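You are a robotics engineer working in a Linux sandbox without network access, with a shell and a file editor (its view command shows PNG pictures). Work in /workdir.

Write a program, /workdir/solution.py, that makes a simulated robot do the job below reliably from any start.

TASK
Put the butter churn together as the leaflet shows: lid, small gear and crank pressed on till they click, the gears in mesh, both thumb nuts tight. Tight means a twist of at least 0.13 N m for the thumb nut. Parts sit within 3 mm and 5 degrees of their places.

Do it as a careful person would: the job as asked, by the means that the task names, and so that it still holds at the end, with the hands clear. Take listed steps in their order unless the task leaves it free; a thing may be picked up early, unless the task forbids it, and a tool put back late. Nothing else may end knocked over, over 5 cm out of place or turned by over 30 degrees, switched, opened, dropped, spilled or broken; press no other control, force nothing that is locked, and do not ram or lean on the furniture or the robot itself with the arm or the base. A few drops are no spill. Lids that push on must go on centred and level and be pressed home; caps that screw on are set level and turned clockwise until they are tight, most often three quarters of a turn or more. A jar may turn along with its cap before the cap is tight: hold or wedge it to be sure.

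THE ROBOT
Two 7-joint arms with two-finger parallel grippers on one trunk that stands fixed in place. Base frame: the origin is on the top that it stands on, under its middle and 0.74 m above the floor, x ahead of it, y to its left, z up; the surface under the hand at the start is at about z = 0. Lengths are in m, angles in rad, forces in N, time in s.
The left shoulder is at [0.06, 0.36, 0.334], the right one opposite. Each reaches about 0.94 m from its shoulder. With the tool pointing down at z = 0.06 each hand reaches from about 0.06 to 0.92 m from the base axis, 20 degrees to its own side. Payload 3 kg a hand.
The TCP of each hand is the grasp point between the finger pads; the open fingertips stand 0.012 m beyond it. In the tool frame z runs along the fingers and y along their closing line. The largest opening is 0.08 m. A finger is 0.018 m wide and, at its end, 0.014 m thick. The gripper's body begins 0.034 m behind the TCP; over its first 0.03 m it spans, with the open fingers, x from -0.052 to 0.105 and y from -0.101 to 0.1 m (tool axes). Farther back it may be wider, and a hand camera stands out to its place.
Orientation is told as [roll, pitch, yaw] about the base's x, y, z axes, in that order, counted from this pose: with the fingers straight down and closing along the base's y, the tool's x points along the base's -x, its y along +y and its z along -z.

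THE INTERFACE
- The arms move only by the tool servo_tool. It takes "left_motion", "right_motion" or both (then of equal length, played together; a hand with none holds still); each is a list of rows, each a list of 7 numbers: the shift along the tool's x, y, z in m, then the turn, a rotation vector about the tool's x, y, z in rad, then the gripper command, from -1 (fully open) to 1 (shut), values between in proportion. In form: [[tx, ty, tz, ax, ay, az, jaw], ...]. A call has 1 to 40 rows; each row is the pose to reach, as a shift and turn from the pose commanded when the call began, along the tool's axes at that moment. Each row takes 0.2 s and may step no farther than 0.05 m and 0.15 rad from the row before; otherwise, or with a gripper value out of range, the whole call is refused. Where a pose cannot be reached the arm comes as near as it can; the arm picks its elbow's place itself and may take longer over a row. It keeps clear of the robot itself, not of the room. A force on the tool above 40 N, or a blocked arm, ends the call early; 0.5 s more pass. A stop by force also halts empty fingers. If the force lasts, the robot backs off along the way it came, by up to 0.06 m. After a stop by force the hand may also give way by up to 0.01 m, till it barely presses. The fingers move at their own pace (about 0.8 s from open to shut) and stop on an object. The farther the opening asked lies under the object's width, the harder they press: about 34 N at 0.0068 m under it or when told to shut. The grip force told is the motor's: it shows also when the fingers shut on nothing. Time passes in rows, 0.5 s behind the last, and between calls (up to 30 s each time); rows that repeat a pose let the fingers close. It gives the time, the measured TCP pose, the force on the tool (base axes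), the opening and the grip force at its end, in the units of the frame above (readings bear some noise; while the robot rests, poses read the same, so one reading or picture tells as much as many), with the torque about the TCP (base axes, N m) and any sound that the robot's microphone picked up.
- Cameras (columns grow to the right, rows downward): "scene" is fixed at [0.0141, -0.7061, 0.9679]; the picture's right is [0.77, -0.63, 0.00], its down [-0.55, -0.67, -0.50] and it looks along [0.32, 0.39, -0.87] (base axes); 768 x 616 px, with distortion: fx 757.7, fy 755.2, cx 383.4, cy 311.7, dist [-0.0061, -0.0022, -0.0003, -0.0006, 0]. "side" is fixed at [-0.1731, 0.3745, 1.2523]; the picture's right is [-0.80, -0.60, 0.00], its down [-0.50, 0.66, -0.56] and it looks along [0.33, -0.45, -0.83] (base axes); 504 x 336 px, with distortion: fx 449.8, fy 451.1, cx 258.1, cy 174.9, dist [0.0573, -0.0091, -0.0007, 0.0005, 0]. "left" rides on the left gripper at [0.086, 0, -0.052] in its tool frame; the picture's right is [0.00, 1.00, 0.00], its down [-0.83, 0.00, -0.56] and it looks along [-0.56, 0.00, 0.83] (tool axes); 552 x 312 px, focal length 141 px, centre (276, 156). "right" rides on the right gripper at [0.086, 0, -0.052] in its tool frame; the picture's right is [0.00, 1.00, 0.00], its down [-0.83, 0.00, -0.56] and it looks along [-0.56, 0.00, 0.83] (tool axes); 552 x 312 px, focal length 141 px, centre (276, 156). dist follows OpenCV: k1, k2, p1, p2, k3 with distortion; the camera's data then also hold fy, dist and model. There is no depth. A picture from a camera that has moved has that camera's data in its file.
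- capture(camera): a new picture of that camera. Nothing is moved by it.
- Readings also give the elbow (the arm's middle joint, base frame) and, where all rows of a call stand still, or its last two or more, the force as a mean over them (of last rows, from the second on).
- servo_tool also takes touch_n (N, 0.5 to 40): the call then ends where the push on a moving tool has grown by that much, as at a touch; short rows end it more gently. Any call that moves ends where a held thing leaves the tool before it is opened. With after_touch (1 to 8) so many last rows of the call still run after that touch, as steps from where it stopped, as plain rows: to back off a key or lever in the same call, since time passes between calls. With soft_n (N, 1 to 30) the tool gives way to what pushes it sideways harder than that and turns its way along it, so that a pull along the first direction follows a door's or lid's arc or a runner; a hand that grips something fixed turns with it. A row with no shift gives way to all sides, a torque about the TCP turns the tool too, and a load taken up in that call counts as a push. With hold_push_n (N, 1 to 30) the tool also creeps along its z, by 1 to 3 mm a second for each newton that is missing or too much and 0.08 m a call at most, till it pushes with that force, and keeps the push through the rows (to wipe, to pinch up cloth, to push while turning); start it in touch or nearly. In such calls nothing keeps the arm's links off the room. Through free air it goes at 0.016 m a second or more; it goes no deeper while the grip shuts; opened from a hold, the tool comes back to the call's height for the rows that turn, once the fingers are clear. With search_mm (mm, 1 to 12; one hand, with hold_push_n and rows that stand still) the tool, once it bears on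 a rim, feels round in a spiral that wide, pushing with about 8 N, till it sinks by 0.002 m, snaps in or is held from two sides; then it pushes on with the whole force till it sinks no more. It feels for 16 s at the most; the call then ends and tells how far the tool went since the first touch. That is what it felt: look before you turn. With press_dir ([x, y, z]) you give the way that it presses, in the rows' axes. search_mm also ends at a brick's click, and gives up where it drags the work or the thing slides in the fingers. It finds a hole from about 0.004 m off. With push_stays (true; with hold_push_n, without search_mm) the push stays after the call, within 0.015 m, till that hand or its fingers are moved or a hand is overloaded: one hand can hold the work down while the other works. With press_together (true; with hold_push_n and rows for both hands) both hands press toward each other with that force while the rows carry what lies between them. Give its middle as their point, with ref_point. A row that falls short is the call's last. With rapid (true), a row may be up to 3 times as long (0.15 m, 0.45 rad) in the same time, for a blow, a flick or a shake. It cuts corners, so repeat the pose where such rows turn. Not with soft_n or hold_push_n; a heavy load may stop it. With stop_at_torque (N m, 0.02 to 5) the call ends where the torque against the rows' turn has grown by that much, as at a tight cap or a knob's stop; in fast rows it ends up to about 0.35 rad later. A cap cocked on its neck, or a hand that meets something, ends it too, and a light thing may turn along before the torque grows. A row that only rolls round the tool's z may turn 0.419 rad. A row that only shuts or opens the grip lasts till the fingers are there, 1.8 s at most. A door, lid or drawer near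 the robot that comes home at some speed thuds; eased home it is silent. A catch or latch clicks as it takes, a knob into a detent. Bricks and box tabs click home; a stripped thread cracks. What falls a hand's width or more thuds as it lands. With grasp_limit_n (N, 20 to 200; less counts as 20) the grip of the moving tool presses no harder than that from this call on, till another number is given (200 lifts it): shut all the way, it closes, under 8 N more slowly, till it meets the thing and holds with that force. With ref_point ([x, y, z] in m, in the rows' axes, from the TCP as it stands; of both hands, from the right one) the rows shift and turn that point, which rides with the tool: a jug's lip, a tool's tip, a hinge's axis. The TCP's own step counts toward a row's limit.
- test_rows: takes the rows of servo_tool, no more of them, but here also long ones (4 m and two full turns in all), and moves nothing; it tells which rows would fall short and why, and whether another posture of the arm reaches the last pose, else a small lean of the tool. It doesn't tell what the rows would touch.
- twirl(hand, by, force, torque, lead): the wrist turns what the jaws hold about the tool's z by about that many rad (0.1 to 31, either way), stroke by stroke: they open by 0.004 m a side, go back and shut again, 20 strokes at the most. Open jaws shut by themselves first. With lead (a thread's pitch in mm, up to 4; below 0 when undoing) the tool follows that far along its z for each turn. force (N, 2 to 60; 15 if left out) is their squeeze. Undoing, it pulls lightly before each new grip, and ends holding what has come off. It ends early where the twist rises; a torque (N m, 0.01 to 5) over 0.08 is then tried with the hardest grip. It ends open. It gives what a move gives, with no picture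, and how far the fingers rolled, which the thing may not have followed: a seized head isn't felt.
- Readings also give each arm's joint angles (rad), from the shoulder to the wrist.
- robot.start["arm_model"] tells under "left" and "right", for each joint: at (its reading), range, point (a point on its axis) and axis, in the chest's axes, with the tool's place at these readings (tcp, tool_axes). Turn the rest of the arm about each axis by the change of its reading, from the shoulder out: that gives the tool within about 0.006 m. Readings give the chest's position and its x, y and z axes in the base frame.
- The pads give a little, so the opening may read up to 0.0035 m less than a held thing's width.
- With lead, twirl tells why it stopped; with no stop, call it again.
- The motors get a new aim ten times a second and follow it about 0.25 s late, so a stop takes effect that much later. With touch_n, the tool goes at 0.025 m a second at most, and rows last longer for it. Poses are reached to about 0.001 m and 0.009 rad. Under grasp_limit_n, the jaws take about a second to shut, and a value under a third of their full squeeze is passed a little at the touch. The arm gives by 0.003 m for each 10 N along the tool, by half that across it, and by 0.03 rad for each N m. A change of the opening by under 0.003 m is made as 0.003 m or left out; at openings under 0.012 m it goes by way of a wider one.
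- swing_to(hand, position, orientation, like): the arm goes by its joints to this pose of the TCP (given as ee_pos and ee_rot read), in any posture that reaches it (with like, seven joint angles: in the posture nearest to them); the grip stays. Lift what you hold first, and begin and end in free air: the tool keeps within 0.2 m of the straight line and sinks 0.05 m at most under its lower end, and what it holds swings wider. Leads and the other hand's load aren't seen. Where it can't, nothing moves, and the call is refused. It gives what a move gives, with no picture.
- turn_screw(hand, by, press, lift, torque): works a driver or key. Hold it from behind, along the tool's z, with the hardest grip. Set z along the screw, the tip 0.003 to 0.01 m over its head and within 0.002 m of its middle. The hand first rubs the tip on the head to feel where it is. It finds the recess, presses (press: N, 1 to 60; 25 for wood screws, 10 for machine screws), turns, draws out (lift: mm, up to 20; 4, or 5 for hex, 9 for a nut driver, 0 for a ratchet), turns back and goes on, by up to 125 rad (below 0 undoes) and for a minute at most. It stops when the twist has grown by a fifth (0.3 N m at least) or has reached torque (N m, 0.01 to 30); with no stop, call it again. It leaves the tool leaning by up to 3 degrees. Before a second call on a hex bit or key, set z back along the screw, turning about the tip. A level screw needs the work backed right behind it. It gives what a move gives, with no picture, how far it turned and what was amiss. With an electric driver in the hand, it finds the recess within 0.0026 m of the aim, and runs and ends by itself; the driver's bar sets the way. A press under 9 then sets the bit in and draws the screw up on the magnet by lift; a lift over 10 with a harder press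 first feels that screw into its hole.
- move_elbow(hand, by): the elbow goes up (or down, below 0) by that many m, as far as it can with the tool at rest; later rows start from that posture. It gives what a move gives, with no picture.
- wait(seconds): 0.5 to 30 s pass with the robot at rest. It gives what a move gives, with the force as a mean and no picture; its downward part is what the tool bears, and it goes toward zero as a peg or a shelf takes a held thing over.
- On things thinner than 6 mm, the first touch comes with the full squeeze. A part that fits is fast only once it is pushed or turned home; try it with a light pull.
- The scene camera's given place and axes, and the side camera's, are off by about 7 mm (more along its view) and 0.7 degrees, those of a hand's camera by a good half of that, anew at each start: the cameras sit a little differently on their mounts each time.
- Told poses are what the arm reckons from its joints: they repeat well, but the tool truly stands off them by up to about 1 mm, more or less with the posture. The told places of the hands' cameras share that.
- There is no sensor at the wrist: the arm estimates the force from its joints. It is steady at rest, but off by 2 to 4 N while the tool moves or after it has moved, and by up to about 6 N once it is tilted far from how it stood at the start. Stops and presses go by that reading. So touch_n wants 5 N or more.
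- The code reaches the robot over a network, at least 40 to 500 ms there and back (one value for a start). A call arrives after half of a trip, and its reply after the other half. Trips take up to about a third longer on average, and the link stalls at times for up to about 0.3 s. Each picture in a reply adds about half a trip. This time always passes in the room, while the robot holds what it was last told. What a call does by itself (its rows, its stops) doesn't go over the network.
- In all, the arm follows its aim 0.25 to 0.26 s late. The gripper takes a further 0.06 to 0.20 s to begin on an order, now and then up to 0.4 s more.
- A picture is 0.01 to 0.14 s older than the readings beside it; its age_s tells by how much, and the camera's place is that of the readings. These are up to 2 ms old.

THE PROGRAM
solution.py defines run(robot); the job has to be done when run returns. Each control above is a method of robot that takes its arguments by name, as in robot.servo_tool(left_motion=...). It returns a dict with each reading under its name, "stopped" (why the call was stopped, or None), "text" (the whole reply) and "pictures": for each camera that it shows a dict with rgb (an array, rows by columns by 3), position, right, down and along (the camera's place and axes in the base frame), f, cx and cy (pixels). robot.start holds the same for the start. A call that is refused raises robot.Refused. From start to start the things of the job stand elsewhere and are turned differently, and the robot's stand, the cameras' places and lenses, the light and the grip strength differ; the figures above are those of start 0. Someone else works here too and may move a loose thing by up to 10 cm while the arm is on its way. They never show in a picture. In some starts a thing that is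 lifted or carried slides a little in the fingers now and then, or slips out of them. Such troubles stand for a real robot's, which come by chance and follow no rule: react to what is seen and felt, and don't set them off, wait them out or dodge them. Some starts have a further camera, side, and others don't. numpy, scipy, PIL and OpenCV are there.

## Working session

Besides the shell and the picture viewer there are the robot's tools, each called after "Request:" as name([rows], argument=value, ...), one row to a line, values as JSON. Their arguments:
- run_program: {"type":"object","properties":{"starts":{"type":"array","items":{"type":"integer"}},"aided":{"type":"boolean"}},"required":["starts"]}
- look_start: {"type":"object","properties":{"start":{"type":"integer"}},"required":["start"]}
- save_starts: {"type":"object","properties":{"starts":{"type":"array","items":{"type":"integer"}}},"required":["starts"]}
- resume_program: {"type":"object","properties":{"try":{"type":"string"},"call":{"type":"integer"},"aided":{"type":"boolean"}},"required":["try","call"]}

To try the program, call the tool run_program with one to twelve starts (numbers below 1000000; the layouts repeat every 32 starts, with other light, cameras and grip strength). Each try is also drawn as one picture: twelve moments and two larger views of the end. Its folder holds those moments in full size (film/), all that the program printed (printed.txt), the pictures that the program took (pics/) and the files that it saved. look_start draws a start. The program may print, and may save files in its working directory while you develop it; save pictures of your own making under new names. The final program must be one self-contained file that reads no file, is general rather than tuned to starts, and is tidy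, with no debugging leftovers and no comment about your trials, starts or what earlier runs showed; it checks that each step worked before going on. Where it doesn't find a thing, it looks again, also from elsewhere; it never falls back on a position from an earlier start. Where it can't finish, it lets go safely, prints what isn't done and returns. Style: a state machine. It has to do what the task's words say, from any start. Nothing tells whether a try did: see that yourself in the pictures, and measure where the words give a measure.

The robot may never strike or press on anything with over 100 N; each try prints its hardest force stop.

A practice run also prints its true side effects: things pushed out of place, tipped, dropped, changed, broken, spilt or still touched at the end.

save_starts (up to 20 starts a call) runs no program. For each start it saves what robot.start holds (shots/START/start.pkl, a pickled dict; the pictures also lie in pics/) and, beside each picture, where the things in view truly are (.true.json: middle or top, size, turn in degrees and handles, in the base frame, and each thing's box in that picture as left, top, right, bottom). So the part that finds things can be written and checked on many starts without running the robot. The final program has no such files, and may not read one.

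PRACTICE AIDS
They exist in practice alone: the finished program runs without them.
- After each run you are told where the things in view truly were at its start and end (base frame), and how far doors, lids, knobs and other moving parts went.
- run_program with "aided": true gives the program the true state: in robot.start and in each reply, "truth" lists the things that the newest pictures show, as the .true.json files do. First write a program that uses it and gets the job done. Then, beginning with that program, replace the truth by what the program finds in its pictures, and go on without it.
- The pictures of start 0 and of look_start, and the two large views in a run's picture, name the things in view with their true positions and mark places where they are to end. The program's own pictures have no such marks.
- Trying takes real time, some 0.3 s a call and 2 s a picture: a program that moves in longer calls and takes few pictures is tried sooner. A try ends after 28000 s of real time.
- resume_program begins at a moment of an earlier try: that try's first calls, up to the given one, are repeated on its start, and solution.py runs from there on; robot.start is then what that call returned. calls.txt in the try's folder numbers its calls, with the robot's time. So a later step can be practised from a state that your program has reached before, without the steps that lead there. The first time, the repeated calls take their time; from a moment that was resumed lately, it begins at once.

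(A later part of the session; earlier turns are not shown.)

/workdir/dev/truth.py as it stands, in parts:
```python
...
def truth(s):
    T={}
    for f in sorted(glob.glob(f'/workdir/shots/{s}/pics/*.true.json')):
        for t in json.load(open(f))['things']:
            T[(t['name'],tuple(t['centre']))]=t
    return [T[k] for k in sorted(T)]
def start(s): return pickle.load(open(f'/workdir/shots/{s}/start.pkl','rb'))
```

View /workdir/dev/m.png

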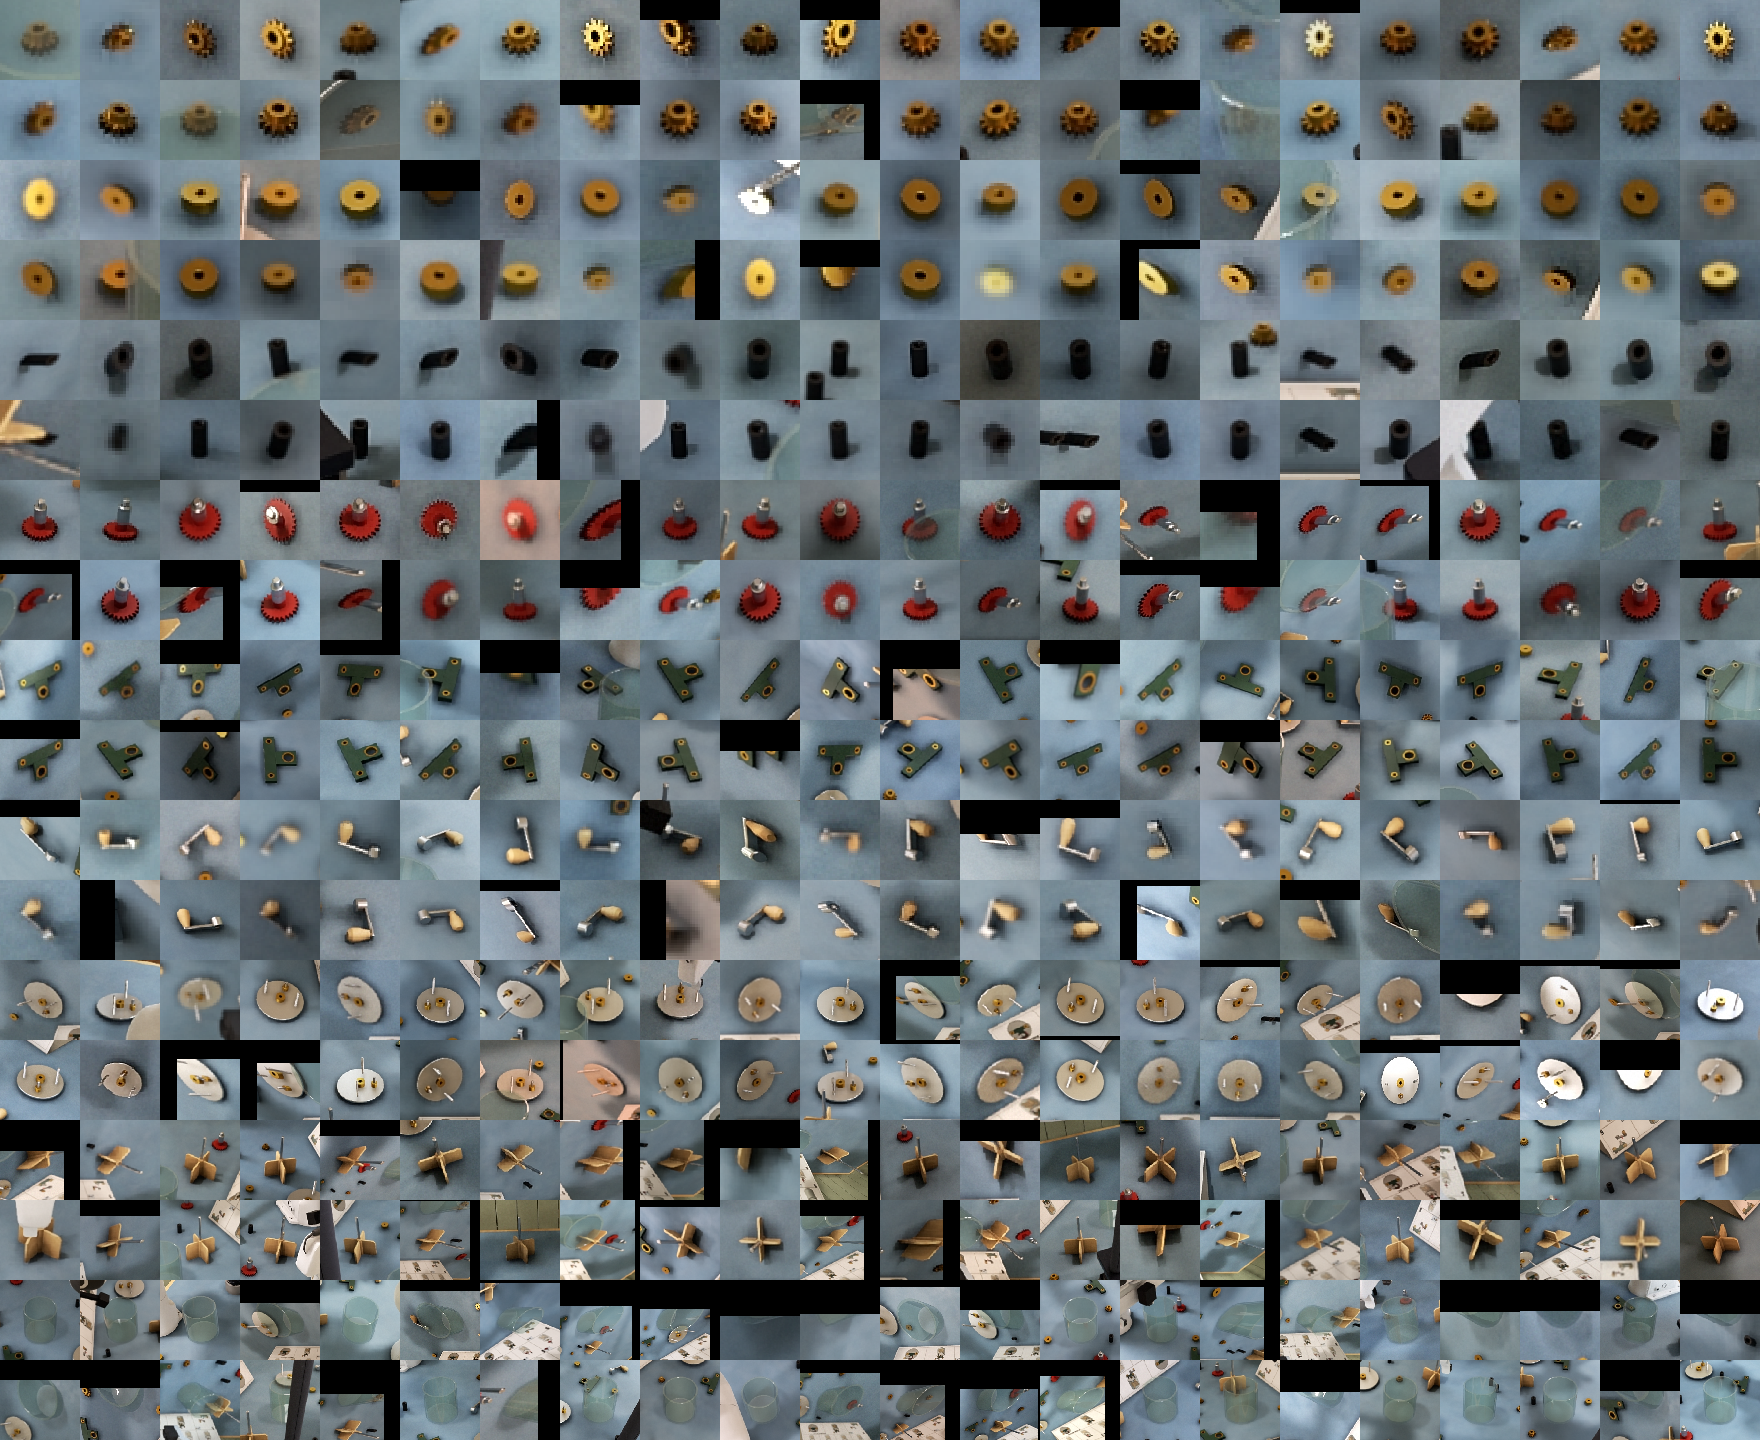

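```bash
cd /workdir && cat dev/truth.py dev/cam.py dev/col.py && cat dev/fing2.py && cat dev/ex10.py && cat dev/lib0.py
```

```text
import json,glob,pickle,numpy as np
def truth(s):
    T={}
    for f in sorted(glob.glob(f'/workdir/shots/{s}/pics/*.true.json')):
        for t in json.load(open(f))['things']:
            T[(t['name'],tuple(t['centre']))]=t
    return [T[k] for k in sorted(T)]
def start(s): return pickle.load(open(f'/workdir/shots/{s}/start.pkl','rb'))
import json, cv2, numpy as np
def load(path):
    c=json.load(open(path[:-4]+'.json'))
    c={k:(np.array(v) if isinstance(v,list) else v) for k,v in c.items()}
    c['rgb']=cv2.imread(path)[:,:,::-1].copy()
    return c
def proj(c,P):
    d=np.asarray(P)-c['position']
    z=d@c['along']; x=d@c['right']/z; y=d@c['down']/z
    if 'dist' in c:
        k1,k2,p1,p2,k3=c['dist']; r2=x*x+y*y; g=1+r2*(k1+r2*(k2+r2*k3))
        x,y=x*g+2*p1*x*y+p2*(r2+2*x*x), y*g+p1*(r2+2*y*y)+2*p2*x*y
    return np.stack([c['cx']+c['f']*x,c['cy']+c.get('fy',c['f'])*y],-1)
def rectify(c,o,u,v,n,m,res):
    a,b=np.meshgrid((np.arange(n)-n/2)*res,(np.arange(m)-m/2)*res)
    P=np.asarray(o)+a[...,None]*np.asarray(u)+b[...,None]*np.asarray(v)
    uv=(proj(c,P)-0.5).astype(np.float32)
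    return cv2.remap(c['rgb'],uv[...,0],uv[...,1],cv2.INTER_CUBIC)
import sys,pickle; sys.path.insert(0,'/workdir/dev')
from truth import *; from cam import proj; from mont import mont
import numpy as np, cv2, json
# crops of each part in hand and scene pictures
rng=np.random.default_rng(0)
names=['small gear','thumb nut','black sleeve','large gear','gear bridge','butter churn crank','butter churn lid','maple paddle','butter churn jar']
rows={n:[] for n in names}
for s in range(32):
    st=start(s)
    for cam in ('scene','left','right'):
        im=st['pictures'][cam]['rgb']
        for t in json.load(open(f'shots/{s}/pics/000_{cam}.true.json'))['things']:
            if t['name'] in rows and 'box' in t:
                l,tp,r,b=t['box']; cx,cy=(l+r)/2,(tp+b)/2; h=max(r-l,b-tp)*0.8+4
                M=np.array([[40/h,0,40-cx*40/h],[0,40/h,40-cy*40/h]])
                rows[t['name']].append(cv2.warpAffine(im,M,(80,80),flags=cv2.INTER_NEAREST)[:,:,::-1])
out=[]
for n in names:
    R=rows[n]; idx=rng.permutation(len(R))[:44]; R=[R[i] for i in idx]; R+=[np.zeros((80,80,3),np.uint8)]*(44-len(R))
    out+= [np.hstack(R[:22]),np.hstack(R[22:])]
cv2.imwrite('dev/m.png',np.vstack(out))
import sys; sys.path.insert(0,'/workdir/dev')
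import numpy as np, cv2, pickle
from scipy.spatial.transform import Rotation as Rot
from scipy.optimize import least_squares
from scipy.sparse import lil_matrix
from truth import start
CAM=np.array([0.086,0,-0.052])
al=np.array([-0.086,0,0.127]); al/=np.linalg.norm(al)
CR=np.array([[0,1,0],np.cross(al,[0,1,0]),al]).T
def pr(x,P):
    R=CR@Rot.from_rotvec(x[3:]).as_matrix(); d=(P-CAM-x[:3])@R
    return d[:,:2]/d[:,2:]*141.3+[276,156]
names='w zt z1 p wf o1 o2 z2 w3 o3 z3 w4 o4 k bz bx zt2'.split()
g0=np.array([8.8,11.8,-3,9,8.8,14.3,15.5,-4,10.3,25.5,-21,10.4,25.3,16.5,-33,14,11.5])
W=np.full(len(g0),0.05); W[[names.index(n) for n in ('zt','zt2','z2')]]=30
def segs(g):
    w,zt,z1,p,wf,o1,o2,z2,w3,o3,z3,w4,o4,k,bz,bx,zt2=g
    # start, end, polarity (+1: brighter on the left of travel for the +y finger), count
    return [((w,1,zt),(w,p,zt),5),((w,p,zt),(w,p,z1),8),((w,p,z1),(-w,p,z1),6),((-w,p,z1),(-w,1,z1),5),
            ((wf,o1,zt2),(wf,o1,-4),8),((wf,o2,z2),(w3,o3,z3),14),((w3,o3,z3),(w4,o4,-30),8),((-wf,p,z1),(-w3,k,-20),8)]
def points(g,gap):
    P=[];T=[];ID=[]
    for i,(a,b,n) in enumerate(segs(g)):
        a=np.array(a)*1e-3;b=np.array(b)*1e-3
        for sg in (1,-1):
            t=np.linspace(0.17,0.83,n)[:,None]; Q=a+(b-a)*t; Q[:,1]=sg*(Q[:,1]+gap/2); d=(b-a)*[1,sg,1]*sg
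            P.append(Q);T.append(np.tile(d/np.linalg.norm(d),(n,1)));ID+= [i]*n
    n=30; Q=np.c_[np.full(n,g[15]*1e-3),np.linspace(-0.085,0.085,n),np.full(n,g[14]*1e-3)]
    P.append(Q);T.append(np.tile([0,1.,0],(n,1)));ID+=[8]*n
    return np.vstack(P),np.vstack(T),np.array(ID)
def normals(x,P,T):
    uv=pr(x,P); t=pr(x,P+T*1e-4)-uv; t/=np.linalg.norm(t,axis=1)[:,None]
    return uv,np.c_[-t[:,1],t[:,0]]
POL=np.array([-1,-1,-1,-1,1,1,1,-1,1])
def find(gray,uv,n,pol,reach):
    s=np.arange(-reach-1,reach+1.01,0.25)
    t=np.c_[n[:,1],-n[:,0]]
    prof=0
    for k in (-0.7,0,0.7):
        Q=(uv[:,None]+s[None,:,None]*n[:,None]+k*t[:,None]-0.5).astype(np.float32)
        prof=prof+cv2.remap(gray,Q[...,0],Q[...,1],cv2.INTER_CUBIC)/3
    d=(prof[:,6:]-prof[:,:-6])*pol[:,None]; s=s[3:-3]
    i=np.clip(d[:,1:-1].argmax(1)+1,1,len(s)-2); r=np.arange(len(i))
    a,b,c=d[r,i-1],d[r,i],d[r,i+1]
    off=s[i]+0.25*np.clip((a-c)/(2*np.minimum(a-2*b+c,-1e-6)),-1,1)
    return off,b
def coarse(gray,g,gap):
    P,T,ID=points(g,gap); m=ID<4
    gx=cv2.Sobel(cv2.GaussianBlur(gray,(0,0),0.8),cv2.CV_32F,1,0); gy=cv2.Sobel(cv2.GaussianBlur(gray,(0,0),0.8),cv2.CV_32F,0,1)
    best=(-1e9,None)
    du,dv=np.meshgrid(np.arange(-16,17),np.arange(-16,17))
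    for d in np.arange(-0.012,0.0121,0.001):
        x=np.r_[np.array([-0.83,0,0.56])*d,0,0,0]; uv,n=normals(x,P[m],T[m])
        U=np.round(uv[:,0,None,None]-0.5+du).astype(int);V=np.round(uv[:,1,None,None]-0.5+dv).astype(int)
        v=(gx[V,U]*n[:,0,None,None]+gy[V,U]*n[:,1,None,None])*POL[ID[m]][:,None,None]
        sc=np.tanh(v/100).sum(0); j=np.unravel_index(sc.argmax(),sc.shape)
        if sc[j]>best[0]: best=(sc[j],x,uv+[du[j],dv[j]])
    _,x,tg=best
    return np.r_[least_squares(lambda t:(pr(np.r_[t,0,0,0],P[m])-tg).ravel(),x[:3],x_scale=1e-3).x,0,0,0]
def observe(gray,x,g,gap,reach):
    P,T,ID=points(g,gap); uv,n=normals(x,P,T); off,st=find(gray,uv,n,POL[ID],reach)
    return uv+n*off[:,None],n,np.clip((st-4)/20,0,1)
def fitcam(obs,x,g):
    f=lambda x:np.concatenate([(((pr(x,points(g,gap)[0])-q)*n).sum(1)*w) for gap,(q,n,w) in obs]+[x/np.r_[[0.004]*3,[0.007]*3]*0.15])
    return least_squares(f,x,x_scale=[1e-3]*3+[1e-2]*3,loss='cauchy',f_scale=0.3).x
if __name__=='__main__':
    groups=[]
    G=lambda c:cv2.cvtColor(c['rgb'],cv2.COLOR_RGB2GRAY).astype(np.float32)
    for run in ('runs/006_start0','runs/006_start32'):
        log=pickle.load(open(run+'/log.pkl','rb'))
        for n in ('right','left'): groups.append([(G(l[2]),l[5]) for l in log if l[0]=='fing' and l[1]==n and l[5]>0.01])
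    for s in range(1,32):
        st=start(s)
        for n in ('right','left'): groups.append([(G(st['pictures'][n]),0.08)])
    g=g0.copy()
    P,T,ID=points(g,0.08); x=np.r_[CR@np.array([2.9,0.18,-2.84])*1e-3,np.radians([-0.253,0.145,-0.019])]
    uv,n=normals(x,P,T); gr=groups[0][0][0]
    smp=lambda q:gr[q[:,1].astype(int),q[:,0].astype(int)]
    for i in range(9): POL[i]=np.sign(np.mean((smp(uv+2.5*n)-smp(uv-2.5*n))[ID==i]))
    print(POL, uv[ID==8][:2])
    X=[coarse(gr[0][0],g,gr[0][1]) for gr in groups]
    for it,reach in enumerate((4,3,2,2)):
        O=[[(gap,observe(im,x,g,gap,reach)) for im,gap in gr] for gr,x in zip(groups,X)]
        X=[fitcam(o,x,g) for o,x in zip(O,X)]
        def f(v):
            g=v[:len(g0)]; out=[]
            PP={}
            for k,o in enumerate(O):
                x=v[len(g0)+6*k:][:6]
                for gap,(q,n,w) in o:
                    if gap not in PP: PP[gap]=points(g,gap)[0]
                    out.append(((pr(x,PP[gap])-q)*n).sum(1)*w*(2 if len(o)>1 else 1))
                out.append(x/np.r_[[0.004]*3,[0.007]*3]*0.15)
            out.append((g-g0)*W); return np.concatenate(out)
        v=np.r_[g,np.concatenate(X)]; n=len(f(v)); S=lil_matrix((n,len(v))); S[:,:len(g0)]=1; r=0
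        for k,o in enumerate(O):
            m=len(o)*len(ID)+6; S[r:r+m,len(g0)+6*k:len(g0)+6*k+6]=1; r+=m
        from scipy.optimize._numdiff import approx_derivative
        for j in range(5):
            r=f(v); w=1/np.sqrt(1+(r/0.3)**2); J=approx_derivative(f,v,abs_step=1e-6,method='2-point',sparsity=S).multiply(w[:,None]).tocsr()
            v=v-np.linalg.solve((J.T@J).toarray(),J.T@(r*w))
        g=v[:len(g0)]; X=list(v[len(g0):].reshape(-1,6))
        print(dict(zip(names,g.round(2).tolist())),np.median(abs(f(v))))
    X=np.array(X); print('mean',X[:,:3].mean(0)*1e3,np.degrees(X[:,3:].mean(0)),'sd',X[:,:3].std(0)*1e3,np.degrees(X[:,3:].std(0)))
    for x in X[:4]: print((CR.T@x[:3]*1e3).round(2),np.degrees(x[3:]).round(3))
    R=np.array([(((pr(x,points(g,gap)[0])-q)*n).sum(1)*np.where(w>0.5,1,np.nan)) for o,x in zip(O,X) for gap,(q,n,w) in o])
    for i in range(9): print(i,np.nanmedian(R[:,ID==i],0).round(2),np.nanmedian(abs(R[:,ID==i])).round(2))
    pickle.dump((g,X),open('dev/fing.pkl','wb'))
import pickle,time
def rd(r,n): return shift(*r[n+'_ee_pos'])@np.block([[Rotation.from_euler('xyz',r[n+'_ee_rot']).as_matrix(),np.zeros((3,1))],[np.array([[0,0,0,1.]])]])@DOWN
def row(a,b,j): d=inverse(a)@b; return [float(x) for x in (*d[:3,3],*rotvec(d),j)]
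def run(robot):
    st=robot.start; t0=time.time()
    C={n:Chain(st['arm_model'][n],np.array(st['chest position'])) for n in ('left','right')}
    rng=np.random.default_rng(int(st['left_ee_pos'][0]*1e4))
    def swing(n,T,sw=0.0):
        q,ok=C[n].solve(T[None],C[n].guess(T[None],sw)); t=last[0]['t']; q0=np.array(last[0][n+'_joint angles'])
        try:
            r=robot.swing_to(hand=n,position=[float(x) for x in T[:3,3]],orientation=[float(x) for x in Rotation.from_matrix((T@DOWN)[:3,:3]).as_euler('xyz')],like=[float(x) for x in q[0]])
        except robot.Refused as e: print('refused',e); return
        last[0]=r; print(n,ok,'dt',round(r['t']-t,2),'dq',np.round(q[0]-q0,2),'off',np.round(r[n+'_joint angles']-q[0],3),np.round((rd(r,n)-T)[:3,3]*1e3,1),r['stopped'],r['text'].split('\n')[-1][:150])
    last=[st]
    P=lambda x,y,z,yaw=0,lean=0: shift(x,y,z)@turn(z=yaw*DEG)@turn(y=lean*DEG)@DOWN
    swing('right',P(0.3,-0.65,0.35,-50))
    swing('left',P(0.35,0.1,0.3,-30))
    swing('left',P(0.35,0.1,0.3,170))
    swing('left',P(0.35,-0.2,0.25,-90,30))
    swing('left',P(0.35,-0.2,0.22,-90,30))
    swing('left',P(0.35,0.1,0.3,-60),0.5)
    swing('left',P(0.35,0.1,0.3,-60),0.0)
    print('real',time.time()-t0)
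    data=[]
    H=hand_spheres(0.08)
    for n,other in (('left','right'),('right','left')):
        if n=='right':
            swing('left',P(0.45,0.4,0.35,0)); swing('right',P(0.4,-0.3,0.3,0))
        cur=rd(last[0],n); k=0
        for it in range(40):
            N=200
            if n=='left': xy=np.where(rng.random((N,1))<0.6,rng.uniform([-0.08,-0.2],[0.22,0.2],(N,2)),rng.uniform([0,-0.45],[0.32,-0.12],(N,2)))
            else: xy=rng.uniform([0.0,-0.65],[0.36,0.1],(N,2))
            T=np.array([P(x,y,rng.choice([0.018,0.018,0.03,0.1,0.2]),rng.uniform(-180,180),rng.choice([0,0,-15,20,35])) for x,y in xy])
            q,ok=C[n].solve(T,C[n].guess(T,0.0)); ok&=C[n].slack(q)>0.08
            c,r=C[n].spheres(q,H)
            d1=(length(c[:,:,None]-MAST[:,:3])-MAST[:,3]-r[:,None]).min((1,2))
            d2=(distance_to(PEDESTAL,C[other].foot,c)-r).min(1)
            d3=(distance_to(PEDESTAL,C[n].foot,c[:,13:])-r[13:]).min(1)
            d=np.minimum(np.minimum(d1,d2),d3)
            for i in np.where(ok&(d>-0.005)&(d<0.05))[0]:
                res=robot.test_rows(**{n+'_motion':[row(cur,shift(z=0.2)@T[i],-1),row(cur,T[i],-1)]})
                data.append((n,T[i],q[i],last[0][other+'_joint angles'],res['text'],d1[i],d2[i],d3[i])); k+=1
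                if k>=45: break
            if k>=45: break
    pickle.dump(data,open('data.pkl','wb')); print('real',time.time()-t0,time.time())
import numpy as np, cv2, pickle, time
from scipy.spatial.transform import Rotation as Rot
R0=np.diag([-1.,1.,-1.])
def rpy(r=0,p=0,y=0): return Rot.from_euler('xyz',[r,p,y]).as_matrix()@R0
def torpy(R): return Rot.from_matrix(R@R0.T).as_euler('xyz')
class Arm:
    def __init__(s,robot,name,st):
        s.robot=robot; s.n=name; s.jaw=-1.0; s.take(st); s.p=s.mp.copy(); s.R=s.mR.copy()
    def take(s,r):
        s.last=r; n=s.n
        s.mp=np.array(r[n+'_ee_pos']); s.mR=rpy(*r[n+'_ee_rot']); s.F=np.array(r[n+'_wrist_force']); s.M=np.array(r[n+'_moment'])
        s.gap=r[n+'_finger_gap']; s.gf=r[n+'_grip_force']; s.q=np.array(r[n+'_joint angles'])
    def rows(s,p,R,jaw,step=0.04,ang=0.13,hold=0):
        d=s.R.T@(p-s.p); w=Rot.from_matrix(s.R.T@R).as_rotvec()
        n=max(1,int(np.ceil(max(np.linalg.norm(d)/step,np.linalg.norm(w)/ang))))
        rows=[[*(d*k/n),*(w*k/n),jaw] for k in range(1,n+1)]
        return [[float(x) for x in r] for r in rows+[rows[-1]]*hold]
    def go(s,p=None,R=None,jaw=None,step=0.04,ang=0.13,hold=0,**kw):
        p=s.p if p is None else np.array(p,float); R=s.R if R is None else R
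        if jaw is not None: s.jaw=jaw
        rows=s.rows(p,R,s.jaw,step,ang,hold)
        if len(rows)>40:
            w=Rot.from_matrix(s.R.T@R).as_rotvec()
            s.go((s.p+p)/2,s.R@Rot.from_rotvec(w/2).as_matrix(),None,step,ang,0,**kw)
            return s.go(p,R,None,step,ang,hold,**kw)
        r=s.robot.servo_tool(**{s.n+'_motion':rows},**kw)
        s.take(r)
        if r['stopped'] or kw.get('hold_push_n'):
            s.p=s.mp.copy(); s.R=s.mR.copy()
        else: s.p=p.copy(); s.R=R.copy()
        return r
    def show(s,tag=''):
        print(f"{tag} t={s.last['t']} {s.n} p={np.round(s.mp,4)} err={np.round((s.mp-s.p)*1000,1)} rpy={np.round(torpy(s.mR),3)} F={s.F} M={s.M} gap={s.gap} gf={s.gf} q={s.q} stop={s.last['stopped']}")
CAM=np.array([0.086,0,-0.052])
def things(r):
    T={}
    for t in r['truth']: T.setdefault(t['name'],[]).append(t)
    return T
def campose(P,dist,elev,az,off):
    """camera at dist from P, seen at elevation elev, looking along azimuth az; P sits off rad from tool z toward -x"""
    pitch=-(np.pi/2-elev-off)
    R=rpy(0,pitch,az)
    d=np.array([np.cos(az)*np.cos(elev),np.sin(az)*np.cos(elev),-np.sin(elev)])
    return np.asarray(P)-d*dist-R@CAM,R
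def extra(r):
    return ' | '.join(l for l in r['text'].split('\n') if not l.startswith(('t:','left_','right_','chest','left joints','right joints')))
def Rz(a): return Rot.from_euler('z',a).as_matrix()
def wrap(a,p=2*np.pi): return (a+p/2)%p-p/2
class Aid:
    def __init__(s,robot):
        s.robot=robot; st=robot.start; s.L=Arm(robot,'left',st); s.R=Arm(robot,'right',st); s.T={}; s.see(st); s.log=[]
        for A in (s.L,s.R): A.jaw=1-A.gap/0.04 if A.gf<5 else 1; A.jaw=float(np.clip(A.jaw,-1,1))
    def see(s,r):
        s.T.update(things(r))
    def cap(s,cam,name=''):
        r=s.robot.capture(camera=cam); s.see(r); s.log.append((name,cam,r['pictures'][cam],r['truth'],s.L.gap,s.R.gap)); pickle.dump(s.log,open('log.pkl','wb')); return r
    def tell(s,*names):
        for n in names:
            for t in s.T.get(n,[]): print('    ',n,t['centre'],t['yaw'],t['tilt'],t['foot_top_z'])
    def c(s,n,i=0): return np.array(s.T[n][i]['centre'])
    def yaw(s,n,i=0): return np.radians(s.T[n][i]['yaw'])
def sh(A,tag):
    print(f"{tag}: t={A.last['t']} p={np.round(A.mp*1000,1)} rpy={np.round(np.degrees(torpy(A.mR)),1)} F={A.F} M={A.M} gap={A.gap} gf={A.gf} {extra(A.last)}")
def jaw(g): return float(np.clip(1-g/0.04,-1,1))
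def pick(A,c,z,R,open_=0.045,up=0.26,**kw):
    A.go([A.p[0],A.p[1],max(A.p[2],up)],step=0.05); A.go([c[0],c[1],up],R,jaw=jaw(open_),step=0.05,ang=0.145); A.go([c[0],c[1],z+0.02],step=0.04); A.go([c[0],c[1],z],step=0.01)
    A.go(jaw=1,**kw); sh(A,'grip'); A.go([c[0],c[1],up],step=0.04)
def push(A,n,rows=5,**kw):
    r=A.go(hold=rows-1,hold_push_n=n,**kw); sh(A,f'push {n} {kw}'); return r
def sync(A): A.p=A.mp.copy(); A.R=A.mR.copy()
def exact(A,p,R=None,**k):
    R=A.R if R is None else R; p=np.array(p,float)
    A.go(p,R,**k)
    for i in range(2):
        if np.linalg.norm(A.mp-p)<0.0005: break
        sync(A); A.go(p,R,step=0.01)
def leave(A,z,g=0.035):
    A.go(jaw=jaw(g)); A.go([A.p[0],A.p[1],z],step=0.04); sync(A)
```

View /workdir/dev/m0.png

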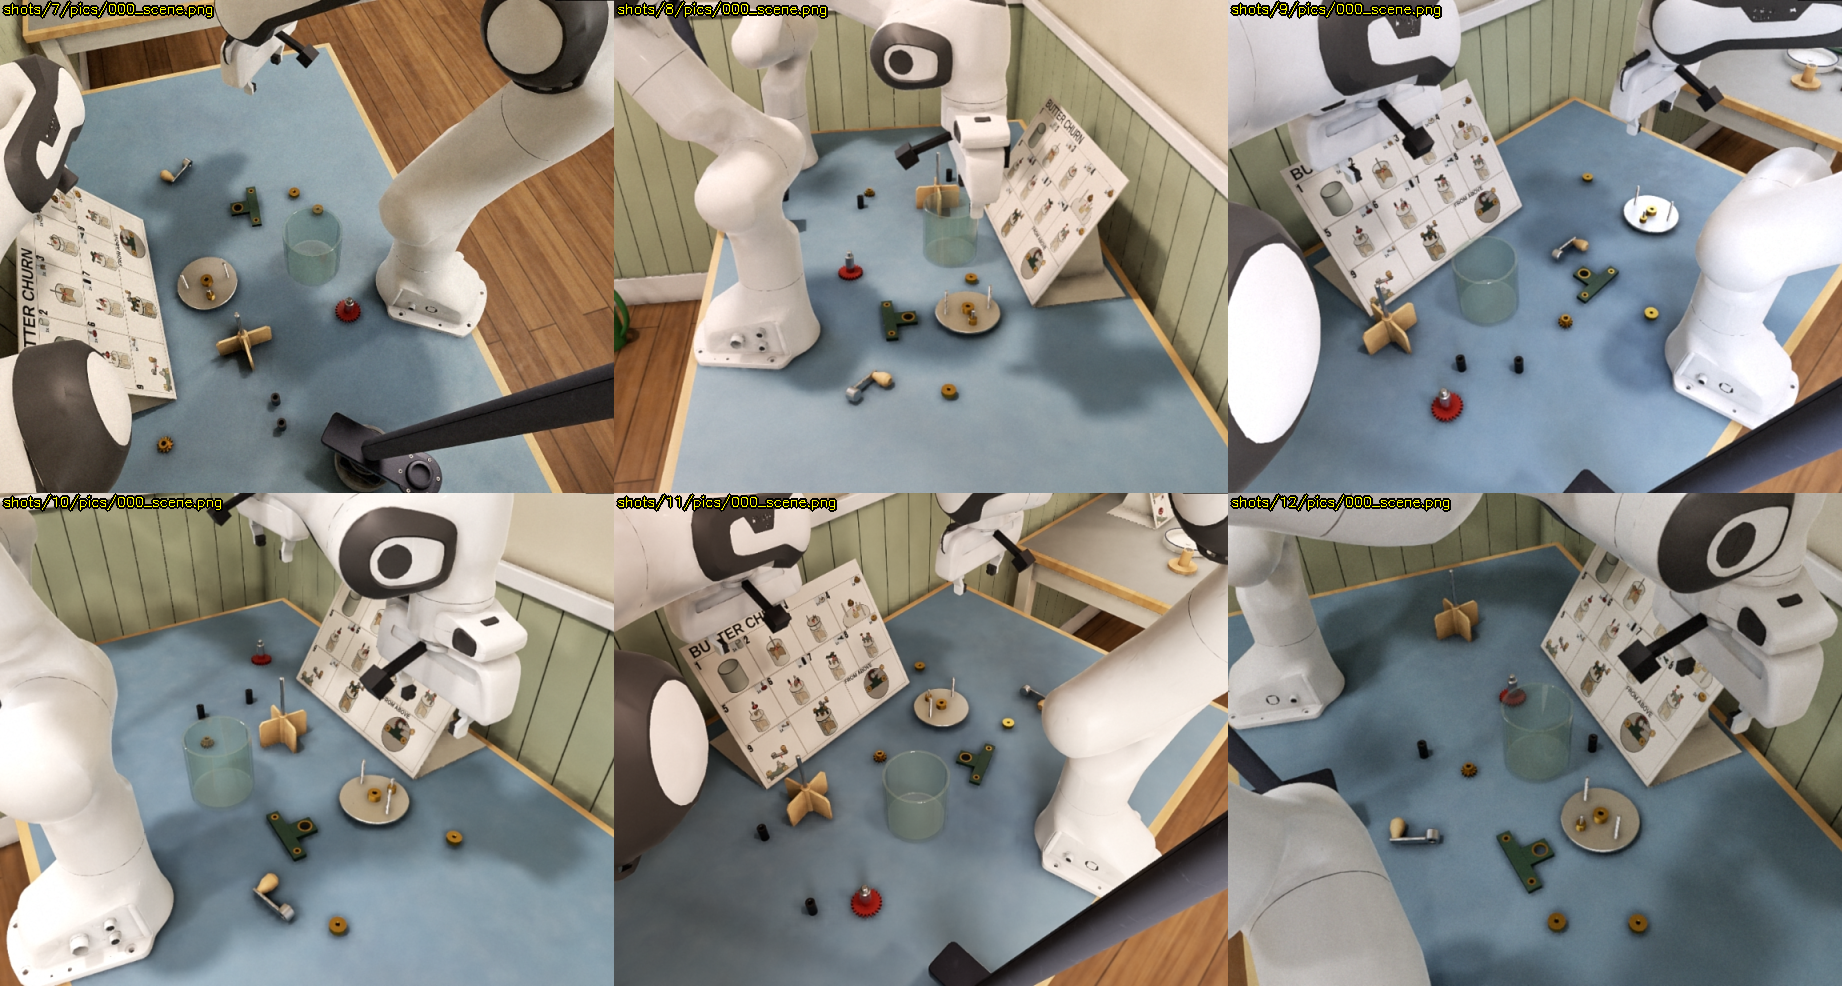

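```bash
cd /workdir && cat > dev/lay.py <<'EOF'
import sys; sys.path.insert(0,'/workdir/dev')
from truth import *
import cv2
col={'small gear':(0,160,255),'thumb nut':(0,220,220),'black sleeve':(0,0,0),'large gear':(0,0,220),'gear bridge':(0,120,0),'butter churn crank':(200,0,200),'butter churn lid':(150,150,150),'maple paddle':(60,120,200),'butter churn jar':(200,200,0)}
tiles=[]
S=230
for s in range(32):
    im=np.full((230,330,3),255,np.uint8)
    P=lambda x,y:(int(130-y*S),int(195-x*S))
    st=start(s)
    for n in ('left','right'):
        p=np.array(st['arm_model'][n]['point'][0])+st['chest position']; cv2.circle(im,P(*p[:2]),int(.082*S),(200,200,200),-1)
    cv2.circle(im,P(0,0),int(.05*S),(90,90,90),-1)
    for t in truth(s):
        c=t['centre']; sz=t['size']; a=np.radians(t['yaw'])
        if t['name'] in ('gear bridge','butter churn crank') or 'leaflet' in t['name']:
            R=np.array([[np.cos(a),-np.sin(a)],[np.sin(a),np.cos(a)]])
            pts=np.array([P(*(R@np.array([i*sz[0]/2,j*sz[1]/2])+c[:2])) for i,j in ((1,1),(1,-1),(-1,-1),(-1,1))])
            cv2.polylines(im,[pts],True,col.get(t['name'],(255,0,0)),1)
        elif t['name'] in col: cv2.circle(im,P(*c[:2]),int(sz[0]/2*S)+1,col[t['name']],-1)
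    cv2.putText(im,str(s),(5,15),0,0.5,(0,0,0)); cv2.rectangle(im,(0,0),(329,229),(0,0,0))
    tiles.append(im)
tiles+=[np.zeros_like(im)]*4
cv2.imwrite('dev/m.png',np.vstack([np.hstack(tiles[i*6:i*6+6]) for i in range(6)]))
print([ (t['name'],t['centre'],t['size'],t['yaw'],t['tilt']) for t in truth(0)])
EOF
python dev/lay.py
```

```text
[('black sleeve', [0.367, 0.088, 0.016], [0.016, 0.015, 0.032], 110.0, 0), ('black sleeve', [0.442, -0.193, 0.016], [0.016, 0.015, 0.032], 138.0, 0), ('butter churn crank', [0.226, -0.581, 0.012], [0.078, 0.022, 0.039], 96.0, 81), ('butter churn jar', [0.231, -0.254, 0.063], [0.116, 0.116, 0.125], 158.0, 0), ('butter churn leaflet', [0.686, -0.265, 0.133], [0.42, 0.193, 0.265], -89.0, 0), ('butter churn lid', [0.479, -0.311, 0.034], [0.122, 0.122, 0.068], -101.0, 0), ('gear bridge', [0.324, -0.418, 0.005], [0.108, 0.063, 0.009], -81.0, 0), ('large gear', [0.193, 0.073, 0.029], [0.051, 0.051, 0.057], 67.0, 0), ('maple paddle', [0.492, -0.096, 0.074], [0.103, 0.103, 0.148], 70.0, 0), ('small gear', [0.272, 0.155, 0.008], [0.027, 0.027, 0.016], 104.0, 0), ('thumb nut', [0.529, -0.48, 0.007], [0.025, 0.025, 0.013], 94.0, 0), ('thumb nut', [0.539, -0.596, 0.007], [0.025, 0.025, 0.013], 161.0, 0)]
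```

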